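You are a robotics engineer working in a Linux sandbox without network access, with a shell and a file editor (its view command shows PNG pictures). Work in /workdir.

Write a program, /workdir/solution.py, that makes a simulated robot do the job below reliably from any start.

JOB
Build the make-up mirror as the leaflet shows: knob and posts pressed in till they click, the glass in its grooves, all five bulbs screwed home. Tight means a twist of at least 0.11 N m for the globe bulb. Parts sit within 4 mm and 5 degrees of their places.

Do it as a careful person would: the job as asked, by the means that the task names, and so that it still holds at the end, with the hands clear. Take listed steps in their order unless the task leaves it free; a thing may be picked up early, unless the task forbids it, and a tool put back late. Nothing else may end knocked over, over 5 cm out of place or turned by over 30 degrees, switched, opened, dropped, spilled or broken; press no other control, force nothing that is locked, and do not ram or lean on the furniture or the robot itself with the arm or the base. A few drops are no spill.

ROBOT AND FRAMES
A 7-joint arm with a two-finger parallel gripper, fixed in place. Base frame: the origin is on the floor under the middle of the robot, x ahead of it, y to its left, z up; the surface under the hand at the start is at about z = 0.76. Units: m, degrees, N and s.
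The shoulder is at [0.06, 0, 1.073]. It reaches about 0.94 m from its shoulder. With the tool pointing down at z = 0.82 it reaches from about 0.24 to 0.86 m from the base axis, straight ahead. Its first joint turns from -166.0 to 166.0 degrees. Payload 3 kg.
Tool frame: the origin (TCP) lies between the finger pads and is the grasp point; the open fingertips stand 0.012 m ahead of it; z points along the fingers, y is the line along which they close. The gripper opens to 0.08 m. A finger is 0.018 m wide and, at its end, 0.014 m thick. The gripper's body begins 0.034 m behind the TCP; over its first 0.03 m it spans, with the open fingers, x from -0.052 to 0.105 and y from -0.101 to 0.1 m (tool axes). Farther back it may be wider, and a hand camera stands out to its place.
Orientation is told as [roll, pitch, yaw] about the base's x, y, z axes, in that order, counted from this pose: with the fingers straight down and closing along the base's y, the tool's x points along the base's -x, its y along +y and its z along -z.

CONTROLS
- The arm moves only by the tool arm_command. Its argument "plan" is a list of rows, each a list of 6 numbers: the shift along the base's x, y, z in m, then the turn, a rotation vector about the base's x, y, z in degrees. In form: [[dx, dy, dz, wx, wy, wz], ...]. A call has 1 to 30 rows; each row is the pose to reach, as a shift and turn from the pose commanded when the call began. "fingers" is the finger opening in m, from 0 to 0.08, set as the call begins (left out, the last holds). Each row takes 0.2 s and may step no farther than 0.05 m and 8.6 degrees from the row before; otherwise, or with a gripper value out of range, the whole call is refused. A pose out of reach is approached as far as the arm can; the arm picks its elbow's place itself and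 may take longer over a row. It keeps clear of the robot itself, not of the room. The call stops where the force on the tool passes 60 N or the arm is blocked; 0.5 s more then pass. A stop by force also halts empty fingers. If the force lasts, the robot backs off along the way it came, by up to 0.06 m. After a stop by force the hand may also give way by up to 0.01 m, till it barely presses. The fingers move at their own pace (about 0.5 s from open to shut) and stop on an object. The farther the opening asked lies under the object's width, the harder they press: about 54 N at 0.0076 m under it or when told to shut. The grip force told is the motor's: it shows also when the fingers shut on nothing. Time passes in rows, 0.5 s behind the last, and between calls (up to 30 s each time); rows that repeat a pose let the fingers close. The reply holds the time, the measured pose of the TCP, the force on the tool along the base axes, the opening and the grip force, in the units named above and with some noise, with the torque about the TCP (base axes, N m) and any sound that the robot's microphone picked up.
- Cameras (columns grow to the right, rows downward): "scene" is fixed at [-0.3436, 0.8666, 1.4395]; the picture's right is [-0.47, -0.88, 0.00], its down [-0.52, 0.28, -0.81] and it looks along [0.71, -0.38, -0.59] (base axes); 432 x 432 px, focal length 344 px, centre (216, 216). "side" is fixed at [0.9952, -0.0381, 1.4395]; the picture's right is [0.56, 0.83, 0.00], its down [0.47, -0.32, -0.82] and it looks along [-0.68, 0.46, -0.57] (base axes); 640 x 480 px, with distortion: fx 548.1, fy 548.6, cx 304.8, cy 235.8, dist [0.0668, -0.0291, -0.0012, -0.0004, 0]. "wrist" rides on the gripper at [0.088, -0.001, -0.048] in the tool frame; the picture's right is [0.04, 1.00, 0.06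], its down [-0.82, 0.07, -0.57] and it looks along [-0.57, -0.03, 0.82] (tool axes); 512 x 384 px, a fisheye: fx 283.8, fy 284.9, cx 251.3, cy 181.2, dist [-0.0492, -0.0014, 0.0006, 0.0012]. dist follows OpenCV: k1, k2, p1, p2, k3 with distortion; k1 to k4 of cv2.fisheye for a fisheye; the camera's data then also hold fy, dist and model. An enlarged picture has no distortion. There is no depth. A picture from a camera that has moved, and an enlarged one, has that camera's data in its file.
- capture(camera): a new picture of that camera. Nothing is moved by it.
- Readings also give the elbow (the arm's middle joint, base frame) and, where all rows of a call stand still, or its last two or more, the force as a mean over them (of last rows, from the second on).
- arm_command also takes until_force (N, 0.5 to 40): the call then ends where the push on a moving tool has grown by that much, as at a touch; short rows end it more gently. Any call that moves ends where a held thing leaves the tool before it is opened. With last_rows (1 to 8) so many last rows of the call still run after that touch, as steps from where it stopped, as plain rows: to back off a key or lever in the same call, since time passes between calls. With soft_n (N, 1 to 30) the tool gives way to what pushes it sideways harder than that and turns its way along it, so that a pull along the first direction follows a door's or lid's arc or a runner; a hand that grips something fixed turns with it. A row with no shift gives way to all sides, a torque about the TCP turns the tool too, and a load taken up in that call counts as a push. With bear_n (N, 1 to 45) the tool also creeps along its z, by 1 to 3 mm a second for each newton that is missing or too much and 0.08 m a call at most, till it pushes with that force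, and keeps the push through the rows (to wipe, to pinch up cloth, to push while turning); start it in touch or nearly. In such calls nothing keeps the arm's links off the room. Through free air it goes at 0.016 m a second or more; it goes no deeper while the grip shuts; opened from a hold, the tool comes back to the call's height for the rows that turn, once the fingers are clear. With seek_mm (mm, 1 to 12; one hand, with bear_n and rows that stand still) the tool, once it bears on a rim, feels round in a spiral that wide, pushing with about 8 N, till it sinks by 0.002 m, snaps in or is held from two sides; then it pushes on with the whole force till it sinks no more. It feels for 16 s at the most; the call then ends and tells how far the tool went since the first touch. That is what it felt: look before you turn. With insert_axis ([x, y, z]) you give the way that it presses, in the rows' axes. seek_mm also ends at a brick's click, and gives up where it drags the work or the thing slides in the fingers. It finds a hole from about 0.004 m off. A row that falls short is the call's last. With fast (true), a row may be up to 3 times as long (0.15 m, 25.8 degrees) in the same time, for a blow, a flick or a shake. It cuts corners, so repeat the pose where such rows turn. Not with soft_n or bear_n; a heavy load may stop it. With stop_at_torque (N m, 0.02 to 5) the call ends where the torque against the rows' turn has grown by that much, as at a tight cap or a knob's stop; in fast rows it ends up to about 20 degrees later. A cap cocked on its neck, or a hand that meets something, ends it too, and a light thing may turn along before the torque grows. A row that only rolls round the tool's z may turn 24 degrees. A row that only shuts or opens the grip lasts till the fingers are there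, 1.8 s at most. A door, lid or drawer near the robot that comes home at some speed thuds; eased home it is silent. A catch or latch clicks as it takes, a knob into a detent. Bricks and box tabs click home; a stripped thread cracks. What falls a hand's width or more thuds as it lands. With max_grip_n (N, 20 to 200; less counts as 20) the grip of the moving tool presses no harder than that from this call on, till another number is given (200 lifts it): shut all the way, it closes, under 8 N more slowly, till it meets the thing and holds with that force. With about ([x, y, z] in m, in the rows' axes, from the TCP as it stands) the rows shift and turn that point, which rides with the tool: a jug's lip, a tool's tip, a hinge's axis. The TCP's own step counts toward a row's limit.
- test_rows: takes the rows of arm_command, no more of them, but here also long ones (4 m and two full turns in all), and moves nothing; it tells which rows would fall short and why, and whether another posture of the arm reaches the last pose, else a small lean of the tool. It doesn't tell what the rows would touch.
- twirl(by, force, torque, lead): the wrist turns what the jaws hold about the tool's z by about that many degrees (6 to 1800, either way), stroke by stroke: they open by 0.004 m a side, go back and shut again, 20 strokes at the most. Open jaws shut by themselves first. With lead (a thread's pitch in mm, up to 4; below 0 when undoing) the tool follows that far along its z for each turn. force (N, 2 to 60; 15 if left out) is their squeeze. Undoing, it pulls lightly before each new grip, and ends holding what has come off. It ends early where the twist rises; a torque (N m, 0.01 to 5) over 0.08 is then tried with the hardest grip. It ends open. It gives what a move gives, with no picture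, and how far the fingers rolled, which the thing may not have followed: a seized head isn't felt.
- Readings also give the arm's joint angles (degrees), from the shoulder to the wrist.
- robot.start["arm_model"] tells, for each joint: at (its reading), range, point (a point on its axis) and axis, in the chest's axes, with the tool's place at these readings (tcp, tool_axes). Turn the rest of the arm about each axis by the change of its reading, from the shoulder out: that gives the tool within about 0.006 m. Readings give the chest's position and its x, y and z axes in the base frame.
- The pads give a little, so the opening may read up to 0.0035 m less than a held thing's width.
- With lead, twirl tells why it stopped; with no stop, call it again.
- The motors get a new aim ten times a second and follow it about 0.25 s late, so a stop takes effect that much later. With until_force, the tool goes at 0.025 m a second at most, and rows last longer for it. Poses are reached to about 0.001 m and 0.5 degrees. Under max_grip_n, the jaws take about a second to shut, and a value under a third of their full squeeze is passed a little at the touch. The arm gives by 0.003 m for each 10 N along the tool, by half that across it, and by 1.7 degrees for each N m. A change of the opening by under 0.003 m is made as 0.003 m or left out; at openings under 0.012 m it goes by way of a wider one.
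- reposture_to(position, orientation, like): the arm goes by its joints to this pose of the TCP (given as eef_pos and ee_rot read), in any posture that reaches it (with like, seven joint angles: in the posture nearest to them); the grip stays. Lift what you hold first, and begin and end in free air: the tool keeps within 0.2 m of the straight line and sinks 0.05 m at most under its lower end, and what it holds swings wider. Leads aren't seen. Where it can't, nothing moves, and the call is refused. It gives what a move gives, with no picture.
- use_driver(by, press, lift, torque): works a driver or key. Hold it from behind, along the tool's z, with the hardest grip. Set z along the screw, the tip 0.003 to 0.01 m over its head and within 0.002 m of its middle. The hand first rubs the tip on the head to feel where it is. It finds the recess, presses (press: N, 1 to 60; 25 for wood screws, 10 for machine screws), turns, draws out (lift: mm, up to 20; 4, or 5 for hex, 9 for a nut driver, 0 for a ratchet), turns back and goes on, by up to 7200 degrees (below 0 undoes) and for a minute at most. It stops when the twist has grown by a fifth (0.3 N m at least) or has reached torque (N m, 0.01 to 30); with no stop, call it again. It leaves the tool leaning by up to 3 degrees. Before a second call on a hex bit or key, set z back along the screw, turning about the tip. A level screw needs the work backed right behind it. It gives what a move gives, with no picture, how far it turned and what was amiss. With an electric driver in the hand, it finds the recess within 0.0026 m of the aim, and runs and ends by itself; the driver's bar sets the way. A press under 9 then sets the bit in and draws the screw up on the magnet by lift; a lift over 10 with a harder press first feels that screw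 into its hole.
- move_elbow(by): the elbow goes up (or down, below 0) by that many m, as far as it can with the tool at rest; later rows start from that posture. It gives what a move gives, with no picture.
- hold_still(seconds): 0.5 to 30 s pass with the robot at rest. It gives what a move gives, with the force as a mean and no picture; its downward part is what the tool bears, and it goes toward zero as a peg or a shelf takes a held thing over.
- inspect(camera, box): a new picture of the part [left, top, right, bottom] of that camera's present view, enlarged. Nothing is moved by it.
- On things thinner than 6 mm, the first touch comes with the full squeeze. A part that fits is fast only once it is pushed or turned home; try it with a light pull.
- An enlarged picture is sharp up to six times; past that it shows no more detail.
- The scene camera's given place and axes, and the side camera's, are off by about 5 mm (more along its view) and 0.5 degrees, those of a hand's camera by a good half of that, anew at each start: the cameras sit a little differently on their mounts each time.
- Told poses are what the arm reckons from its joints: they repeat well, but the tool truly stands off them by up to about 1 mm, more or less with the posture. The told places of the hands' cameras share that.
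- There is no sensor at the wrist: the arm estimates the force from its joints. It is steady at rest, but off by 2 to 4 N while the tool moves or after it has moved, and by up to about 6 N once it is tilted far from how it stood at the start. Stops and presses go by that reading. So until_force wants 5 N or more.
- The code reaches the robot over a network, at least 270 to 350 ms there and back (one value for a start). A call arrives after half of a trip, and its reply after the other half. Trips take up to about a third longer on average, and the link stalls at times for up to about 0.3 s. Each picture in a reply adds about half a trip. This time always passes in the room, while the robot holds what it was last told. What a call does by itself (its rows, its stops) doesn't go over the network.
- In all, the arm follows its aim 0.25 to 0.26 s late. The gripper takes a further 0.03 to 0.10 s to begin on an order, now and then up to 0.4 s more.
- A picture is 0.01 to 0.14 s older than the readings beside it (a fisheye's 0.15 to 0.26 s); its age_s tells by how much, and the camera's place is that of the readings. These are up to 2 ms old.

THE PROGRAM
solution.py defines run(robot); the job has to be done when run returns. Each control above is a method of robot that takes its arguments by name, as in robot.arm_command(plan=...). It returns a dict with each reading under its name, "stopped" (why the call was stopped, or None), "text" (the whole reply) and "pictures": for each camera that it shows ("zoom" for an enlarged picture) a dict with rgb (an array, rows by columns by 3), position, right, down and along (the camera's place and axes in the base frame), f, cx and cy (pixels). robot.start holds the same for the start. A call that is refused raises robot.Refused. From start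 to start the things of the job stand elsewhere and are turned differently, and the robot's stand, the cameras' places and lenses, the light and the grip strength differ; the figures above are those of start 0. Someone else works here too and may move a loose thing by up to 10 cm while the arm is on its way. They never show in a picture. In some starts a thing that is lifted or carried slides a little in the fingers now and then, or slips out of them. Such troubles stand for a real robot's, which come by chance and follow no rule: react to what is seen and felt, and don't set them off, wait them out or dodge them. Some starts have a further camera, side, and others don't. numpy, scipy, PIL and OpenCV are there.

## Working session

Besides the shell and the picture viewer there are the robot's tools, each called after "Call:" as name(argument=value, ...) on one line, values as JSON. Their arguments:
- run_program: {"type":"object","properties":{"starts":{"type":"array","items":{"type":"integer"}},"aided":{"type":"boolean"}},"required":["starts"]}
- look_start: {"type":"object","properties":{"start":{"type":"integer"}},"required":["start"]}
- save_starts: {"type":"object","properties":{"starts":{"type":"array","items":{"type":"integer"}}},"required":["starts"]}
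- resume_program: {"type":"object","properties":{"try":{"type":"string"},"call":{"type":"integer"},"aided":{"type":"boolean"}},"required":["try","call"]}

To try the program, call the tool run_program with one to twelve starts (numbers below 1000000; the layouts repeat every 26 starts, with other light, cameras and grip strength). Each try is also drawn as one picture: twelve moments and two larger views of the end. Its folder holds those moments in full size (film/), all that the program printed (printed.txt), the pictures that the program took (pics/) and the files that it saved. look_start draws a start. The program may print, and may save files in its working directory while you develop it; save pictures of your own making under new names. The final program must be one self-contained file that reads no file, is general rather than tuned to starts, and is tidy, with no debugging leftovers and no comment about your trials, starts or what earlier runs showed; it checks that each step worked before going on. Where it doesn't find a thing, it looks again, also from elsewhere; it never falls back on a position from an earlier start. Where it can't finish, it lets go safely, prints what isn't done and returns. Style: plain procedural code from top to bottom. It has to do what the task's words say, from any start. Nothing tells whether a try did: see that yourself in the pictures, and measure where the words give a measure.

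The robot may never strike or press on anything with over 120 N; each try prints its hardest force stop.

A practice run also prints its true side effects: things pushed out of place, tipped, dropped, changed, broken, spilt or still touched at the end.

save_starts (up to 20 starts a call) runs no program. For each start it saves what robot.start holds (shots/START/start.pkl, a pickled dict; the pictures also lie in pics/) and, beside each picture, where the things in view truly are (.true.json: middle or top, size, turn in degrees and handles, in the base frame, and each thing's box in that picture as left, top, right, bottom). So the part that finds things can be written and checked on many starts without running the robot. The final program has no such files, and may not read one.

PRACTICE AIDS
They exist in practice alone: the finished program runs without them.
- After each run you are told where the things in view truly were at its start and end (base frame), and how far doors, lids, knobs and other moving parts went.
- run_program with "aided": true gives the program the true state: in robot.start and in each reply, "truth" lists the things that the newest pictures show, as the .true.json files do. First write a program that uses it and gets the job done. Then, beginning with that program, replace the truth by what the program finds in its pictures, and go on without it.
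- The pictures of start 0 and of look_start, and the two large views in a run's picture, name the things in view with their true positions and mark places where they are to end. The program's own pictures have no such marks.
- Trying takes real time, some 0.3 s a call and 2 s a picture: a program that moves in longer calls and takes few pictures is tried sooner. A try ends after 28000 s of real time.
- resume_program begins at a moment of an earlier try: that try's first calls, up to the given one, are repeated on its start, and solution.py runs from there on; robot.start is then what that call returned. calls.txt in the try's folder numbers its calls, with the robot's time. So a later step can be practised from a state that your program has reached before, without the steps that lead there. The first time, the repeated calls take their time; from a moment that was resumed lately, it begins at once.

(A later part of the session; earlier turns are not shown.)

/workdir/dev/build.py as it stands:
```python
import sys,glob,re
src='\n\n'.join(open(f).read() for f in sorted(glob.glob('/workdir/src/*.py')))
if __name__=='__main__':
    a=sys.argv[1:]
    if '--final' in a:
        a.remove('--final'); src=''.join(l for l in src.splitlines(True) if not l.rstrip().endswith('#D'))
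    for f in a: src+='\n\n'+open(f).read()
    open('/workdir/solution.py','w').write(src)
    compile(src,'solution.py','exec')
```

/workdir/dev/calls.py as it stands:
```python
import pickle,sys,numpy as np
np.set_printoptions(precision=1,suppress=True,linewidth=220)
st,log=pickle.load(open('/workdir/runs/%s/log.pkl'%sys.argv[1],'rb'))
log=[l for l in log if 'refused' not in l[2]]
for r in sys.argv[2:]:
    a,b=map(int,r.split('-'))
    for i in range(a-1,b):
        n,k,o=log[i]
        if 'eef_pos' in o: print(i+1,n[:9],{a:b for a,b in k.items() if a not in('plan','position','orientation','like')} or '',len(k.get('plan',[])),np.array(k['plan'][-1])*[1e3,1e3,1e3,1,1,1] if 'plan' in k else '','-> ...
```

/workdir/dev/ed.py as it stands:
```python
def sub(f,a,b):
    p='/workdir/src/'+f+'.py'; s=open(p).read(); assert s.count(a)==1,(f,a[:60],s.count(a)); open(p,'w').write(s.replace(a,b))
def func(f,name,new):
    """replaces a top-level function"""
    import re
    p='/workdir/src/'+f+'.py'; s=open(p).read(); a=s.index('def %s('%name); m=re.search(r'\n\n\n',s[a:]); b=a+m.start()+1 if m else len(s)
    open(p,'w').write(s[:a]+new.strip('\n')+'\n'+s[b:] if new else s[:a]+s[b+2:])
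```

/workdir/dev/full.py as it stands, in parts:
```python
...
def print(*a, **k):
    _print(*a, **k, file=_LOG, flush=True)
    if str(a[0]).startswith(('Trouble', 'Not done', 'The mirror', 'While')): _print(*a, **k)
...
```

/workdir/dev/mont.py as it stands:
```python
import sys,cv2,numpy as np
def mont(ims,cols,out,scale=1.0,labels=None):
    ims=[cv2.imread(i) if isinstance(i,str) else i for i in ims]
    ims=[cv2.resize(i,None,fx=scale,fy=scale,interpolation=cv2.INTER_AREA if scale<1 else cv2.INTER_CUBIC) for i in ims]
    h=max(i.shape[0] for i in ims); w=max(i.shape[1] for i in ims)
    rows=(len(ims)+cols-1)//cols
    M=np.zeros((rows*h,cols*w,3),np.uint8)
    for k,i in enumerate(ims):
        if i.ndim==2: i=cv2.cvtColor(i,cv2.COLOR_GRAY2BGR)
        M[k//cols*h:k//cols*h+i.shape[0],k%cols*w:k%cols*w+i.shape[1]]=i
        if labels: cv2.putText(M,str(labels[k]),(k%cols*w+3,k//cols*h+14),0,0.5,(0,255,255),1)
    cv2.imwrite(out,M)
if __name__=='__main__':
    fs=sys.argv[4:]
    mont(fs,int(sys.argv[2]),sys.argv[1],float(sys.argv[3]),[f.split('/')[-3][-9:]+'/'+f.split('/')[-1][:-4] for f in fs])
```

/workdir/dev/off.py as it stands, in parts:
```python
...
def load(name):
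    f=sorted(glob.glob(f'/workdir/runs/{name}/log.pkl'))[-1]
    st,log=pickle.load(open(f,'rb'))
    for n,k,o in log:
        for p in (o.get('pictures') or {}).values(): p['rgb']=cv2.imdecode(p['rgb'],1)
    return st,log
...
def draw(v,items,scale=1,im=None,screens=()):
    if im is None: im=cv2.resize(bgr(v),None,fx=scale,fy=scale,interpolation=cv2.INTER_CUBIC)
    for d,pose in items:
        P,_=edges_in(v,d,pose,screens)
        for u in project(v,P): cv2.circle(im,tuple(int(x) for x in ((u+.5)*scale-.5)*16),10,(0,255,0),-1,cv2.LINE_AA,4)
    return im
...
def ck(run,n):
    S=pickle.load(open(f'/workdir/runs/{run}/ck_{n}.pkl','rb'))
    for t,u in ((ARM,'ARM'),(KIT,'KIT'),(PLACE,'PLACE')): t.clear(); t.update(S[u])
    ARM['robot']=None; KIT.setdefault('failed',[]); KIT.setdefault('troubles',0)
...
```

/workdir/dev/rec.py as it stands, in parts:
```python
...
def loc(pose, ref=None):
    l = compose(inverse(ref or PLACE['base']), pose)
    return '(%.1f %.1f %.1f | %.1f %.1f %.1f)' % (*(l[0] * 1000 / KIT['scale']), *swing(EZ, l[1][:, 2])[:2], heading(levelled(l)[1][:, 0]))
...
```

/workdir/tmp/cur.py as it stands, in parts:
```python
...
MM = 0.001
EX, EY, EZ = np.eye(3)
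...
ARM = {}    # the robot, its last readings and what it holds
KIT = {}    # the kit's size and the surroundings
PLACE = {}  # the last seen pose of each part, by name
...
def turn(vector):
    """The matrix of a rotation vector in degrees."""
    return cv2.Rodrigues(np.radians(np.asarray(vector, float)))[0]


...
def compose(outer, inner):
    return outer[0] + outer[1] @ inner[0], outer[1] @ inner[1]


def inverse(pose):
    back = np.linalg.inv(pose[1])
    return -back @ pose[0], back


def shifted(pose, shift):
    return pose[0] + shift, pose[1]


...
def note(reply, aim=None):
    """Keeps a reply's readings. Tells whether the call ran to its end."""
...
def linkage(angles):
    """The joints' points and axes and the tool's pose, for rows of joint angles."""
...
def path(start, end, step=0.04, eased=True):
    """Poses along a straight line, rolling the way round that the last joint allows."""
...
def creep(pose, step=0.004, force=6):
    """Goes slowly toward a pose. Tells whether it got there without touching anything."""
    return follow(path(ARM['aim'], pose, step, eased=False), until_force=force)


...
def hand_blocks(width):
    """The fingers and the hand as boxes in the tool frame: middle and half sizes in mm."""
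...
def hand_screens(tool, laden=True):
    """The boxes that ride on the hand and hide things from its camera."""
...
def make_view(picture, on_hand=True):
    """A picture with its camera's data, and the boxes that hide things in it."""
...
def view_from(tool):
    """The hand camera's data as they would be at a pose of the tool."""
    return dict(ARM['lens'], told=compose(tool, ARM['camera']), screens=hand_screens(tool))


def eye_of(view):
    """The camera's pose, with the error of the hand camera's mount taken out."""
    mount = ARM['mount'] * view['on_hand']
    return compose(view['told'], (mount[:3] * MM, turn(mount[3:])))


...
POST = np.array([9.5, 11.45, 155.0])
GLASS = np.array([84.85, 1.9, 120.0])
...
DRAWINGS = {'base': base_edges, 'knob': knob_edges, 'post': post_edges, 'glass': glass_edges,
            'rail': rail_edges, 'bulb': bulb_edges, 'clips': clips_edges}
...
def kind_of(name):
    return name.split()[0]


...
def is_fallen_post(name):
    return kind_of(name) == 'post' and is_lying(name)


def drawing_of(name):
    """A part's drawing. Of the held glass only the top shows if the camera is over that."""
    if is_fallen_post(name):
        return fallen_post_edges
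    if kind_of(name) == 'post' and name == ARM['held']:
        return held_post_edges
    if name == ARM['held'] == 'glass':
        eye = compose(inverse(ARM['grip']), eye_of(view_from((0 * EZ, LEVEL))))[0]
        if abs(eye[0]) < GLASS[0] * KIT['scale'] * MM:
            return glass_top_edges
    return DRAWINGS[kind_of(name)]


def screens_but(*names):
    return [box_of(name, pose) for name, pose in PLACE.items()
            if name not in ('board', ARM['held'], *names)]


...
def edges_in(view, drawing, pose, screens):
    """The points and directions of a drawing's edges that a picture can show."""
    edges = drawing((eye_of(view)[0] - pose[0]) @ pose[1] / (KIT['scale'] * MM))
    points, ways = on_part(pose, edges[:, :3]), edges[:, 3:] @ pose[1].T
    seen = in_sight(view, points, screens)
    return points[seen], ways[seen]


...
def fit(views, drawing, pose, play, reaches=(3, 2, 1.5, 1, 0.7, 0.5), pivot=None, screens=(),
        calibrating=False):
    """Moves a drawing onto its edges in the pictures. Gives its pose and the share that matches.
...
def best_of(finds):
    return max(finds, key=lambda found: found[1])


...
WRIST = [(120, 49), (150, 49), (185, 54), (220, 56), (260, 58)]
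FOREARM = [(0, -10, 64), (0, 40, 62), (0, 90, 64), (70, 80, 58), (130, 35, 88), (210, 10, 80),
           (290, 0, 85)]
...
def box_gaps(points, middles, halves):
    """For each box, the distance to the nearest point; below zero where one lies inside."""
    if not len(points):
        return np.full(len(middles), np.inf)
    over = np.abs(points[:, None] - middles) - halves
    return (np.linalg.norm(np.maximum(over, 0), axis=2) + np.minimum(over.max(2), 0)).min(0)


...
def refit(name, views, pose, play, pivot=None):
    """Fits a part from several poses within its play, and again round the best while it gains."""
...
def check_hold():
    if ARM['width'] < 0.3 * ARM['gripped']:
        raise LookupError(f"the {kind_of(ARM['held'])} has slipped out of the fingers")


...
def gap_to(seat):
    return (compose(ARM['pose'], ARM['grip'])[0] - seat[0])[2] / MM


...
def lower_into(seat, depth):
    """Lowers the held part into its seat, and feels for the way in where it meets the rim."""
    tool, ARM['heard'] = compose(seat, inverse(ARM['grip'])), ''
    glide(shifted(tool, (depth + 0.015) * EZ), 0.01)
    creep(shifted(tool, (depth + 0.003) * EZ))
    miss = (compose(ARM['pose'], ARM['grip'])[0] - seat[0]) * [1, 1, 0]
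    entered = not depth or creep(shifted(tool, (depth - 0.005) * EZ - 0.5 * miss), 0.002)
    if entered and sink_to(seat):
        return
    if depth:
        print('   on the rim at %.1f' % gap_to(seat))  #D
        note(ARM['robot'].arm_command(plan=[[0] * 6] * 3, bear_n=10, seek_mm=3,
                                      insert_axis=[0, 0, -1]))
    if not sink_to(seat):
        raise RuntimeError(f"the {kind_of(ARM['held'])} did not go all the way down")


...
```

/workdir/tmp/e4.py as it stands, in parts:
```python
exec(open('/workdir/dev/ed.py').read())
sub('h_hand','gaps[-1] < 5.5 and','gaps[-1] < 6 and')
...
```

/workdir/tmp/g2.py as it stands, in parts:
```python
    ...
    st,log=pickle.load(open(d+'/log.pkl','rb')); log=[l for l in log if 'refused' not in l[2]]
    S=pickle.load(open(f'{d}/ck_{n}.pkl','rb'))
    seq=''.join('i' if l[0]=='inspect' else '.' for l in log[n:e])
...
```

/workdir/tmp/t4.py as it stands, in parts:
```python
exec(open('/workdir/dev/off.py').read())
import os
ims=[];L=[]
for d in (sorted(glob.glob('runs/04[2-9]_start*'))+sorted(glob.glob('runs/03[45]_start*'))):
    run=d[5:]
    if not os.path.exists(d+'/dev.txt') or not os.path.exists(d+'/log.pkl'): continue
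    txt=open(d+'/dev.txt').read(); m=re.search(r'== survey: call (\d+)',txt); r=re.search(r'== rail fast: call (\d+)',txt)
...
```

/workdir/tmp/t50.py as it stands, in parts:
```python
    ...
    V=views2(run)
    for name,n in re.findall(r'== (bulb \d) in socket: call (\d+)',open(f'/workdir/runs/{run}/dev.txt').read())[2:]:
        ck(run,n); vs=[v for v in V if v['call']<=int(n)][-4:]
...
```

```bash
cd /workdir && ls runs/050_start796838/f0*glass* runs/050_start819438/f0*post1* | tr '\n' ' '; python dev/calls.py 050_start796838 255-261 | cut -c1-200; A=($(ls runs/050_start796838/f0*glass*)); B=($(ls runs/050_start819438/f0*post1*)); python - "${A[2]}" "${B[4]}" "${B[5]}" <<'EOF'
import sys; sys.path.insert(0,'/workdir/dev')
from mont import mont
mont(sys.argv[1:],1,'/workdir/tmp/m5.jpg',.9,[f[-20:] for f in sys.argv[1:]])
EOF
```

```text
runs/050_start796838/f026_glass_83.jpg runs/050_start796838/f027_glass_84.jpg runs/050_start796838/f030_glass_74.jpg runs/050_start796838/f033_glass_73.jpg runs/050_start819438/f013_post1_82.jpg runs/050_start819438/f014_post1_61.jpg runs/050_start819438/f015_post1_79.jpg runs/050_start819438/f016_post1_47.jpg runs/050_start819438/f018_post1_65.jpg runs/050_start819438/f019_post1_67.jpg runs/050_start819438/f021_post1_70.jpg runs/050_start819438/f023_post1_69.jpg runs/050_start819438/f024_post1_69.jpg runs/050_start819438/f025_post1_67.jpg runs/050_start819438/f026_post1_67.jpg runs/050_start819438/f027_post1_78.jpg runs/050_start819438/f028_post1_49.jpg runs/050_start819438/f029_post1_69.jpg runs/050_start819438/f030_post1_61.jpg runs/050_start819438/f031_post1_63.jpg runs/050_start819438/f032_post1_37.jpg runs/050_start819438/f034_post1_92.jpg runs/050_start819438/f035_post1_74.jpg runs/050_start819438/f038_post1_87.jpg runs/050_start819438/f044_post1_89.jpg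 255 arm_comma  1 [-2.4  0.8 -4.8  0.5 -1.   0.1] -> [ 257.4  582.9 1050.8] [-0.9, 0.5, 131.2] F [1.6, -2.4, -2.0] J [ 69  12   2 106  -2  62 -59]   
256 arm_comma {'until_force': 6} 3 [  0.1  -0.1 -12.    0.   -0.   -0.1] -> [ 257.6  582.4 1039.2] [-0.9, 0.0, 131.2] F [-0.8, -0.7, -1.3] J [ 69  13   2 107  -1  60 -59]   
257 arm_comma {'until_force': 6} 5 [ 0.5 -0.1 -8.1 -0.1 -0.1 -0.1] -> [ 258.2  582.8 1030.6] [-1.1, -0.1, 130.8] F [-1.2, 0.2, -2.0] J [ 69  13   2 108  -1  58 -59]   
258 arm_comma {'until_force': 6} 20 [  0.    0.  -77.7   0.    0.    0. ] -> [258.9 582.2 953.8] [-1.2, -0.1, 130.8] F [1.2, -3.3, -0.2] J [ 68  18   3 112  -2  48 -58]   
259 arm_comma {'until_force': 6} 12 [ -0.2   0.1 -46.8  -0.1  -0.    0. ] -> [258.6 582.3 920.3] [-1.1, 0.4, 130.7] F [2.3, -1.5, -3.3] J [ 68  22   3 113  -3  45 -57]  stopped in row 11: the force on
260 arm_comma {'bear_n': 10, 'seek_mm': 3, 'insert_axis': [0, 0, -1]} 3 [0. 0. 0. 0. 0. 0.] -> [257.9 583.  918.2] [-1.1, -0.6, 130.3] F [3.7, -5.0, 8.2] J [ 66  22   5 113  -3  44 -57]   
261 arm_comma {'until_force': 6} 3 [  0.    0.  -11.9   0.    0.    0. ] -> [257.2 583.2 917.9] [-1.2, -0.6, 130.5] F [2.3, -1.9, 1.9] J [ 66  22   6 113  -3  44 -57]  stopped in row 2: the force on t
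```

View /workdir/tmp/m5.jpg

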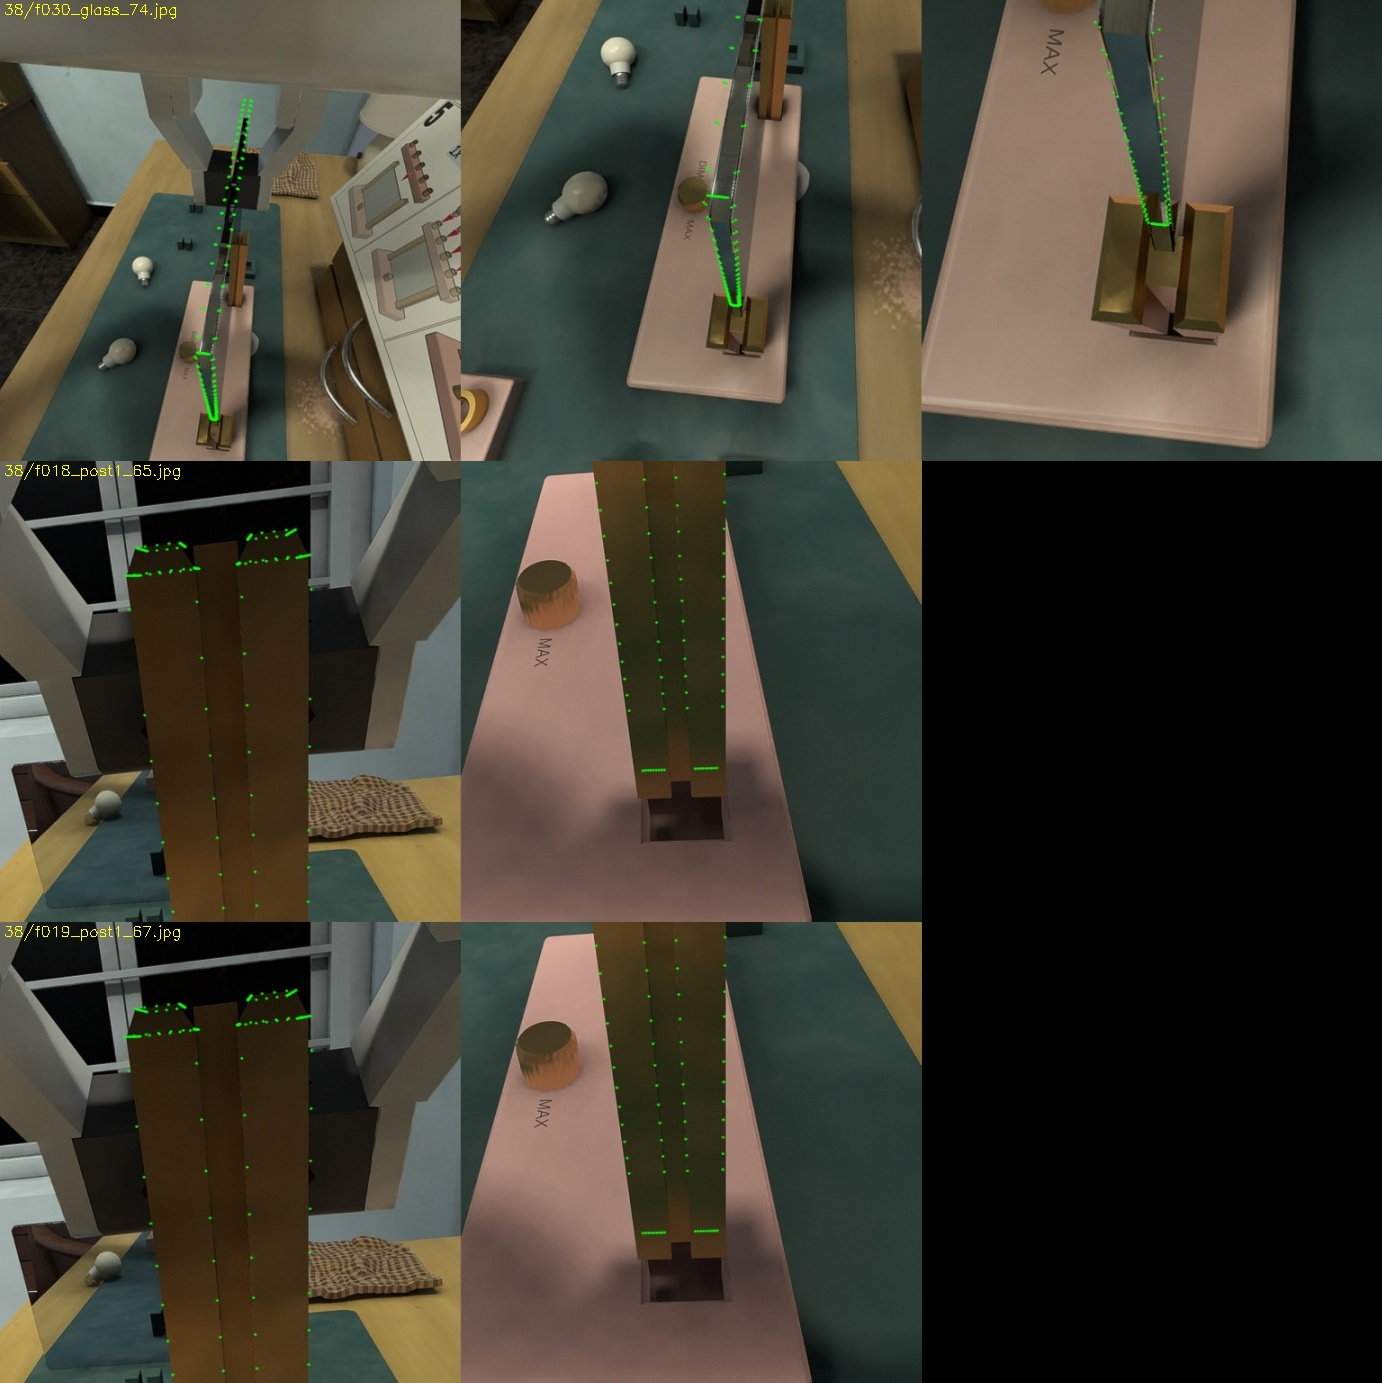

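```bash
cd /workdir; cat > tmp/p1.py <<'EOF'
exec(open('/workdir/dev/off.py').read())
import os
D=[]
for d in sorted(glob.glob('runs/050_start*'))+sorted(glob.glob('runs/04[2-9]_start*'))+sorted(glob.glob('runs/03[45]_start*')):
    run=d[5:]
    if not os.path.exists(d+'/dev.txt') or not os.path.exists(d+'/log.pkl'): continue
    txt=open(d+'/dev.txt').read()
    st,log=pickle.load(open(d+'/log.pkl','rb')); log=[l for l in log if 'refused' not in l[2]]
    for name,cnt,sets in (('post 1',2,1),('post 2',2,1),('glass',3,2)):
        m=re.search(r'== %s held: call (\d+)'%name,txt)
        if not m: continue
        n=int(m.group(1)); rest=txt[m.end():]; rest=rest[:rest.index('\n==')]
        if 'in hand' not in rest: continue
        S=pickle.load(open(f'{d}/ck_{n}.pkl','rb')); S['KIT']['room']=np.zeros((0,3))
        seq=''.join('i' if l[0]=='inspect' else '.' for l in log[n:n+60])
        mm=list(re.finditer(r'i+',seq))[1:1+sets]
        pics=[log[n+k][2]['pictures']['zoom'] for q in mm for k in range(q.start(),q.end())]
        assert len(pics)==cnt*sets,(run,name,seq)
        line_=[l for l in rest.split('\n') if 'in hand' in l][0]
        D.append((run,name,S,pics,log[n+mm[-1].start()-1][2],line_[line_.index('('):].split(' tr')[0].strip(),'on the rim' in rest))
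pickle.dump(D,open('tmp/handD.pkl','wb')); print(len(D))
for run,name,S,pics,last,l,rim in D:
    a=[float(x) for x in l[1:].replace('|','').replace(')','').split()]
    if rim or name!='glass' and (abs(a[0])>2.5 or abs(a[2])>2 or a[6]<.72): print(run,name,l,'RIM' if rim else '')
EOF
python tmp/p1.py; cat > tmp/hd.py <<'EOF'
exec(open('/workdir/dev/off.py').read())
D=pickle.load(open('/workdir/tmp/handD.pkl','rb'))
def case(d):
    run,name,S,pics,last,l,rim=d
    for t,u in ((ARM,'ARM'),(KIT,'KIT'),(PLACE,'PLACE')): t.clear(); t.update(S[u])
    ARM['robot']=None; note(last); tool=ARM['pose']
    V=[make_view(dict(p,rgb=cv2.imdecode(p["rgb"],1))) for p in pics]
    return [dict(v,told=V[-1]['told'],screens=hand_screens(tool,laden=False)) for v in V],tool,compose(tool,ARM['grip'])
EOF
cat > tmp/p2.py <<'EOF'
exec(open('/workdir/tmp/hd.py').read())
d=[d for d in D if d[0]=='050_start819438' and d[1]=='post 1'][0]; V,tool,pose=case(d)
print('eye',(eye_of(V[0])[0]-pose[0])@pose[1]*1000); ims=[]
for a in (-4,-3,-2,-1,0,1,2,3,4):
    s=turn(a*pose[1][:,1]); p=tool[0]+s@(pose[0]-tool[0]),s@pose[1]
    f,m=fit(V,held_post_edges,p,[2,.4,2,.5,2,.5],pivot=tool,screens=screens_but('post 1'))
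    print(a,loc(f,pose),'%.2f'%m,[len(edges_in(v,held_post_edges,f,())[0]) for v in V],['%.2f'%fit([v],held_post_edges,f,[0]*6,(.5,))[1] for v in V])
    if a==0: ims=[draw(v,[(held_post_edges,q)])[::-1,::-1] for q in (p,f) for v in V]
mont(ims,4,'tmp/m5.jpg',.75)
d=[d for d in D if d[0]=='050_start796838' and d[1]=='glass'][0]; V,tool,pose=case(d)
for z in (0,5,10,15,20):
    f,m=refit('glass',V,shifted(pose,-z*MM*EZ),[1,.4,.3,.5,1,.5],tool); print(z,loc(f,pose),'%.2f'%m)
EOF
python tmp/p2.py
```

```text
218
050_start796838 glass (1.8 -1.0 -0.1 | -1.1 0.2 -0.1) 0.75 RIM
050_start819438 post 1 (-7.4 -1.1 0.6 | -0.3 3.6 -0.1) 0.69 RIM
042_start48 post 2 (-0.6 -0.8 -0.7 | -0.1 -0.1 -0.0) 0.69 
042_start48 glass (2.6 0.3 -0.1 | 0.1 -1.2 0.2) 0.71 RIM
044_start130001 post 2 (0.1 0.4 -0.7 | -0.0 -0.2 -0.0) 0.71 
044_start26016 post 1 (2.6 0.1 -14.8 | -0.1 -0.5 0.1) 0.81 
049_start663854 post 2 (1.5 -0.5 3.4 | 0.0 -0.9 -0.2) 0.68 RIM
035_start22 glass (3.4 -0.9 -0.2 | -0.3 -1.8 0.1) 0.73 RIM
eye [103.04   0.32 148.31]
-4 (8.7 -0.5 -0.6 | -0.0 -4.2 -0.1) 0.48 [141, 66] ['0.47', '0.49']
-3 (5.1 -0.7 -0.6 | -0.1 -2.5 -0.0) 0.51 [143, 66] ['0.47', '0.65']
-2 (5.1 -0.7 -0.6 | -0.1 -2.5 -0.0) 0.51 [145, 66] ['0.47', '0.64']
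-1 (0.8 -1.0 -0.3 | -0.3 -0.5 -0.0) 0.65 [150, 66] ['0.54', '0.91']
0 (0.8 -1.1 -0.3 | -0.3 -0.5 -0.0) 0.65 [150, 66] ['0.54', '0.90']
1 (0.8 -1.0 -0.3 | -0.3 -0.4 -0.0) 0.65 [150, 66] ['0.53', '0.91']
2 (-6.9 -1.1 0.3 | -0.3 3.3 -0.1) 0.67 [150, 66] ['0.72', '0.53']
3 (-7.0 -1.1 0.3 | -0.3 3.4 -0.1) 0.68 [150, 66] ['0.73', '0.54']
4 (-7.5 -1.1 0.4 | -0.3 3.5 -0.1) 0.68 [150, 66] ['0.73', '0.54']
0 (1.8 -1.0 -0.1 | -1.1 0.2 -0.1) 0.75
5 (1.4 -0.6 -5.0 | -0.9 -0.2 -0.6) 0.76
10 (0.9 -1.2 -9.8 | -1.0 0.6 -0.2) 0.78
15 (0.5 -1.5 -14.7 | -0.9 0.3 -0.1) 0.78
20 (4.2 -0.7 -19.8 | -0.1 -1.7 0.2) 0.83
```

View /workdir/tmp/m5.jpg

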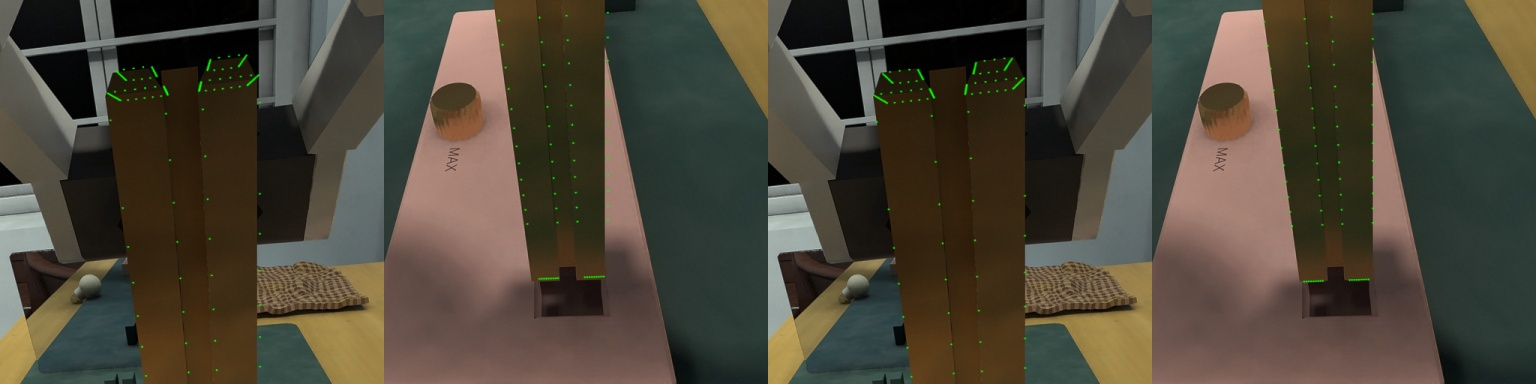

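```bash
cd /workdir && cat > tmp/p3.py <<'EOF'
exec(open('/workdir/tmp/hd.py').read())
held_post_edges=fallen_post_edges
R=[]
for d in [d for d in D if d[1]!='glass']:
    V,tool,pose=case(d); name=d[1]; play=[2,.4,2,.5,2,.5]
    f,m=refit(name,V,pose,play,tool)
    if m<.7: f,m=best_of([(f,m+.03),refit(name,V,pose,np.multiply(play,[2,1,2.5,1,2,1]),tool)])
    num=lambda l:np.array([float(x) for x in l[1:].replace('|','').replace(')','').split()])
    a,b=num(d[5]),num(loc(f,pose)+' %.2f'%m); R.append(np.r_[b-a,m])
    if np.abs((b-a)[:3]).max()>.7 or m<.75: print(d[0],name,d[5],'->',loc(f,pose),'%.2f'%m,'RIM'*d[6])
print(len(R),np.mean(R,0),np.median(np.abs(R),0))
EOF
cat > tmp/p4.py <<'EOF'
exec(open('/workdir/tmp/hd.py').read())
R=[]
for d in [d for d in D if d[1]=='glass']:
    V,tool,pose=case(d); dr=drawing_of('glass')
    F=[fit(V,dr,shifted(pose,-z*MM*EZ),[1,.4,1,.5,.3,.5],pivot=tool,screens=screens_but('glass')) for z in range(0,22,3)]
    m=np.array([f[1] for f in F]); R.append(m-m[0])
    if m.max()>m[0]+.01: print(d[0],d[5],m,loc(F[m.argmax()][0],pose),re.findall(r'lowered glass \(\S+ \S+ (\S+)',open('runs/'+d[0]+'/dev.txt').read().split('== glass held')[1]))
print(np.mean(R,0))
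EOF
(python tmp/p3.py > tmp/o3.txt 2>&1 & python tmp/p4.py > tmp/o4.txt 2>&1; wait); cat tmp/o3.txt tmp/o4.txt; grep -h "lowered glass" runs/0{34,35,42,43,44,47,50}_*/dev.txt | awk '$5>3{printf "%s ", $5}'
```

```text
050_start819438 post 1 (-7.4 -1.1 0.6 | -0.3 3.6 -0.1) 0.69 -> (0.7 -1.1 -0.5 | -0.3 -0.4 -0.1) 0.88 RIM
042_start70 post 1 (0.2 0.2 -0.3 | -0.1 0.2 0.0) 0.82 -> (0.3 -2.1 5.1 | -1.2 0.0 0.1) 0.91 
043_start56 post 2 (0.3 0.2 -0.5 | 0.1 -0.2 -0.0) 0.80 -> (-0.0 -2.0 5.2 | -1.1 -0.0 -0.1) 0.86 
043_start73 post 2 (-0.6 0.6 -0.7 | 0.2 0.2 -0.0) 0.87 -> (-0.7 -0.3 1.6 | -0.8 0.3 0.1) 0.90 
044_start1060 post 1 (-0.2 0.4 -0.5 | -0.1 0.0 -0.1) 0.85 -> (-0.1 -1.8 4.5 | -1.2 -0.0 -0.1) 0.92 
044_start1060 post 2 (0.4 -0.9 -0.6 | -0.3 -0.2 0.0) 0.86 -> (0.4 -3.0 4.5 | -1.6 -0.2 -0.1) 0.94 
044_start130001 post 1 (-1.3 0.5 -0.2 | 0.2 0.2 -0.1) 0.74 -> (-1.2 0.6 -0.4 | 0.2 0.3 -0.0) 0.72 
044_start130001 post 2 (0.1 0.4 -0.7 | -0.0 -0.2 -0.0) 0.71 -> (-0.1 0.5 -0.9 | 0.1 -0.4 0.1) 0.75 
044_start26016 post 1 (2.6 0.1 -14.8 | -0.1 -0.5 0.1) 0.81 -> (2.1 -6.6 3.4 | -3.7 -0.7 0.0) 0.83 
044_start2623 post 1 (0.1 -0.2 0.1 | 0.0 0.1 0.0) 0.91 -> (0.3 -2.4 4.5 | -1.3 -0.0 0.1) 0.93 
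044_start2623 post 2 (0.3 0.7 0.4 | 0.4 0.1 0.0) 0.91 -> (0.4 -1.4 4.8 | -1.0 -0.0 0.1) 0.92 
044_start780008 post 2 (0.0 0.3 -0.5 | 0.2 -0.2 -0.1) 0.78 -> (-0.1 0.4 -0.5 | 0.2 -0.2 -0.0) 0.74 
047_start424615 post 1 (0.3 0.6 -0.8 | 0.2 -0.1 -0.0) 0.84 -> (0.3 -1.7 4.6 | -1.0 -0.1 -0.0) 0.92 
049_start663854 post 2 (1.5 -0.5 3.4 | 0.0 -0.9 -0.2) 0.68 -> (0.1 -0.7 1.0 | -0.1 -0.3 -0.1) 0.86 RIM
034_start30 post 1 (0.7 0.1 -0.0 | 0.1 -0.1 0.1) 0.86 -> (0.8 -2.1 5.1 | -1.2 -0.1 0.1) 0.96 
034_start30 post 2 (-0.2 0.4 -0.4 | 0.1 -0.0 -0.0) 0.85 -> (-0.6 -1.9 4.7 | -1.1 0.1 -0.1) 0.91 
034_start41 post 1 (-0.2 -1.5 0.4 | -0.7 -0.1 0.1) 0.86 -> (-0.3 0.7 5.7 | 0.5 -0.1 0.1) 0.93 
035_start45 post 2 (0.8 -0.7 0.3 | -0.4 -0.2 -0.0) 0.74 -> (0.7 -2.3 4.1 | -1.2 -0.3 -0.1) 0.95 
145 [ 0.03 -0.18  0.48 -0.09 -0.03  0.01  0.07  0.92] [0.1  0.1  0.1  0.   0.   0.   0.07 0.94]
050_start795902 (1.7 0.6 -0.2 | 0.1 -0.6 0.2) 0.78 [0.79 0.8  0.81 0.8  0.78 0.77 0.77 0.71] (0.3 -0.1 -6.1 | 0.0 0.0 0.2) ['-1.1']
050_start796838 (1.8 -1.0 -0.1 | -1.1 0.2 -0.1) 0.75 [0.69 0.74 0.75 0.78 0.76 0.78 0.79 0.86] (1.8 -1.6 -23.0 | -0.4 -1.1 0.1) ['21.4', '19.2']
050_start898269 (0.7 0.1 0.0 | -0.0 0.5 0.1) 0.82 [0.77 0.83 0.82 0.79 0.6  0.6  0.63 0.64] (0.4 0.3 -2.9 | -0.2 0.1 0.1) ['-2.1']
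042_start48 (2.6 0.3 -0.1 | 0.1 -1.2 0.2) 0.71 [0.91 0.93 0.9  0.89 0.86 0.84 0.8  0.75] (0.6 0.1 -2.7 | -0.0 -0.0 0.2) ['128.7', '-1.0']
042_start51 (-0.4 -0.2 -0.1 | -0.1 0.0 0.0) 0.86 [0.87 0.89 0.86 0.79 0.78 0.76 0.74 0.69] (-0.4 -0.2 -3.4 | -0.1 -0.1 0.0) ['-1.8']
042_start60 (0.1 -0.1 -0.1 | -0.1 0.2 0.2) 0.86 [0.86 0.87 0.87 0.86 0.79 0.77 0.79 0.76] (-0.2 -0.0 -4.1 | -0.1 0.3 0.2) ['-0.7']
042_start64 (0.2 -0.2 -0.0 | -0.2 0.1 -0.0) 0.88 [0.88 0.89 0.89 0.87 0.69 0.63 0.62 0.62] (-0.3 -0.5 -2.8 | -0.1 0.2 0.1) ['-1.0']
042_start70 (-1.0 -0.2 -0.1 | 0.1 0.1 -0.2) 0.89 [0.89 0.91 0.9  0.81 0.82 0.81 0.78 0.77] (-0.8 -0.3 -3.1 | 0.1 0.3 -0.2) ['-0.5']
043_start52 (-0.1 -0.3 -0.1 | -0.1 -0.2 0.0) 0.88 [0.87 0.89 0.88 0.87 0.83 0.7  0.68 0.63] (0.1 -0.2 -3.4 | -0.2 0.1 0.0) ['-1.1']
043_start53 (-0.2 -0.4 -0.1 | -0.2 -0.2 -0.0) 0.85 [0.86 0.87 0.88 0.87 0.86 0.79 0.76 0.7 ] (0.1 -0.4 -5.7 | -0.2 0.2 -0.0) ['-1.2']
043_start71 (-0.7 -0.2 -0.1 | 0.1 1.1 0.3) 0.87 [0.85 0.86 0.86 0.86 0.84 0.82 0.83 0.81] (-0.4 -0.2 -3.7 | 0.1 -0.3 0.3) ['0.8']
044_start260011 (-0.0 0.4 -0.1 | 0.1 -0.0 -0.1) 0.79 [0.8  0.82 0.82 0.82 0.81 0.81 0.67 0.68] (0.4 0.1 -5.7 | 0.1 0.3 -0.2) ['-1.2']
047_start435500 (-0.4 0.1 0.0 | -0.1 -0.5 0.1) 0.90 [0.88 0.92 0.91 0.86 0.75 0.74 0.7  0.65] (-0.2 -0.1 -2.8 | -0.0 -0.1 0.1) ['-0.8']
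047_start793657 (-0.1 0.6 -0.1 | 0.2 -0.4 0.0) 0.83 [0.84 0.86 0.86 0.85 0.84 0.79 0.79 0.66] (0.2 0.6 -5.6 | 0.2 0.0 0.0) ['-0.9']
034_start39 (0.9 -0.0 -0.1 | 0.0 0.5 -0.1) 0.88 [0.87 0.9  0.91 0.9  0.82 0.81 0.78 0.74] (0.4 0.2 -5.6 | -0.1 -0.1 -0.2) ['0.2']
035_start20 (-0.3 -0.4 -0.1 | -0.1 0.2 0.3) 0.84 [0.85 0.86 0.8  0.8  0.79 0.79 0.75 0.68] (-0.5 -0.3 -3.4 | -0.2 -0.2 0.2) ['-0.6']
[ 0.    0.   -0.01 -0.05 -0.1  -0.13 -0.16 -0.18]
128.2 128.7 21.4 19.2 19.7 18.9 
```

```bash
cd /workdir && sed -i 's/fallen_post_edges/post_side_edges/g' src/*.py && cat > tmp/e1.py <<'EOF'
exec(open('/workdir/dev/ed.py').read())
func('d_parts','drawing_of','''
def drawing_of(name):
    """A part's drawing. That of a held part leaves out what the grip turns from the camera."""
    if is_fallen_post(name):
        return post_side_edges
    if name == ARM['held']:
        camera = eye_of(view_from(inverse(ARM['grip'])))[0] / (KIT['scale'] * MM)
        if kind_of(name) == 'post':
            return held_post_edges if camera[2] > POST[2] + 12 else post_side_edges
        if name == 'glass' and abs(camera[0]) < GLASS[0]:
            return glass_top_edges
    return DRAWINGS[kind_of(name)]
''')
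func('h_hand','sink_to','''
def sink_to(seat, depth):
    """Goes straight down till the held part rests. Tells whether it is in its seat then.
    The glass may rest early, as it does not show how far it has slid down in the fingers."""
    if gap_to(seat) < 12 or creep(shifted(ARM['aim'], -(gap_to(seat) - 8) * MM * EZ)):
        creep(shifted(ARM['aim'], -(gap_to(seat) + 6) * MM * EZ), 0.002)
    check_hold()
    print('   lowered', ARM['held'], loc(compose(ARM['pose'], ARM['grip']), seat), ARM['force'], ARM['heard'])  #D
    if gap_to(seat) < -4.5 and not ARM['stopped']:
        raise LookupError(f"there is nothing under the {kind_of(ARM['held'])}")
    allowed = max(12, depth / MM / 5) if ARM['held'] == 'glass' else 4
    return gap_to(seat) < allowed or 'snap' in ARM['heard']
''')
sub('h_hand','if entered and sink_to(seat):','if entered and sink_to(seat, depth):')
sub('h_hand','if not sink_to(seat):','if not sink_to(seat, depth):')
EOF
python tmp/e1.py; sed -i '/^held_post_edges=/d; s/,.RIM.\*d\[6\])/,"RIM"*d[6],drawing_of(name).__name__)/' tmp/p3.py
cat > tmp/l1.py <<'EOF'
exec(open('/workdir/dev/off.py').read())
run='050_start340642'; txt=open(f'runs/{run}/dev.txt').read(); cks=[(int(n),t) for t,n in re.findall(r'== ([^:]*): call (\d+)',txt)]
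st,log=pickle.load(open(f'runs/{run}/log.pkl','rb')); log=[l for l in log if 'refused' not in l[2]]
ck(run,cks[0][0]); R=KIT['room']; R=R[(R[:,2]>PLACE['board'][0][2]+.14)&(R[:,2]<PLACE['board'][0][2]+.45)]; T=cKDTree(R); out=[]
for i,(n,k,o) in enumerate(log):
    if 'eef_pos' not in o: continue
    note(o); p,a=ARM['pose']; m,h=hand_blocks(ARM['width']).swapaxes(0,1); g=box_gaps((R-p)@a/MM,m,h)
    j,s,tcp,tool=linkage(ARM['joints'][None]); B=[(tcp-b*MM*tool[:,:,2],r) for b,r in WRIST]+[(j[:,5]+(x*s[:,5]-b*s[:,4])*MM,r) for b,x,r in FOREARM]
    b=np.array([T.query(c)[0][0]/MM-r for c,r in B])
    out.append((min(g.min(),b.min()),i+1,'hand%d %.0f'%(g.argmin(),g.min()),'ball%d %.0f'%(b.argmin(),b.min()),ARM['force'],[t for c,t in cks if c>i][0]))
for o in sorted(out,key=lambda o:o[0])[:10]: print(*o[1:])
EOF
(python tmp/p3.py > tmp/o3.txt 2>&1 & python tmp/l1.py; wait); cat tmp/o3.txt; grep -n "travel" runs/050_start340642/dev.txt
```

```text
164 hand7 9 ball0 37 [-0.1  1.1  2. ] bulb 5 aside
163 hand7 9 ball0 37 [0.4 1.3 1.7] bulb 5 aside
162 hand7 9 ball0 38 [-0.4  0.3  2.2] bulb 5 aside
169 hand7 13 ball0 33 [-0.4  1.2  1.9] bulb 5 aside
166 hand7 14 ball0 33 [ 0.  -0.2  1.8] bulb 5 aside
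597 hand7 116 ball4 15 [ 0.4 -0.2  0.4] bulb 4 held
596 hand7 116 ball4 15 [ 0.9 -0.1  1.6] bulb 4 held
167 hand9 17 ball0 27 [-0.5  0.3  2. ] bulb 5 aside
168 hand9 17 ball0 28 [1.1 1.5 1.3] bulb 5 aside
598 hand7 90 ball3 18 [ 2.1 -1.2  0.7] bulb 4 held
050_start340642 post 1 (0.3 0.6 -0.4 | 0.1 -0.2 0.1) 0.74 -> (0.3 0.5 -0.5 | 0.1 -0.2 0.1) 0.74  held_post_edges
050_start819438 post 1 (-7.4 -1.1 0.6 | -0.3 3.6 -0.1) 0.69 -> (0.7 -1.1 -0.5 | -0.3 -0.4 -0.1) 0.88 RIM post_side_edges
043_start68 post 2 (0.1 0.6 -0.9 | 0.1 -0.3 -0.0) 0.74 -> (0.1 0.5 -0.9 | 0.1 -0.3 -0.0) 0.74  held_post_edges
044_start130001 post 1 (-1.3 0.5 -0.2 | 0.2 0.2 -0.1) 0.74 -> (-1.2 0.6 -0.3 | 0.3 0.2 -0.1) 0.74  held_post_edges
044_start130001 post 2 (0.1 0.4 -0.7 | -0.0 -0.2 -0.0) 0.71 -> (-0.0 0.4 -0.7 | -0.0 -0.2 -0.0) 0.71  held_post_edges
044_start26016 post 1 (2.6 0.1 -14.8 | -0.1 -0.5 0.1) 0.81 -> (1.9 -0.3 -14.8 | -0.1 -0.5 -0.1) 0.80  held_post_edges
049_start663854 post 2 (1.5 -0.5 3.4 | 0.0 -0.9 -0.2) 0.68 -> (0.1 -0.7 1.0 | -0.1 -0.3 -0.1) 0.86 RIM post_side_edges
145 [ 0.03 -0.01 -0.03 -0.   -0.02 -0.    0.    0.85] [0.1  0.1  0.1  0.   0.   0.   0.   0.86]
37:   travel: share 0.99 ends 8.9 12.3, 5 stops
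72:   travel: share 0.89 ends 20.6 24.4, 6 stops
137:   travel: share 1.33 ends 17.3 5.5, 5 stops
```

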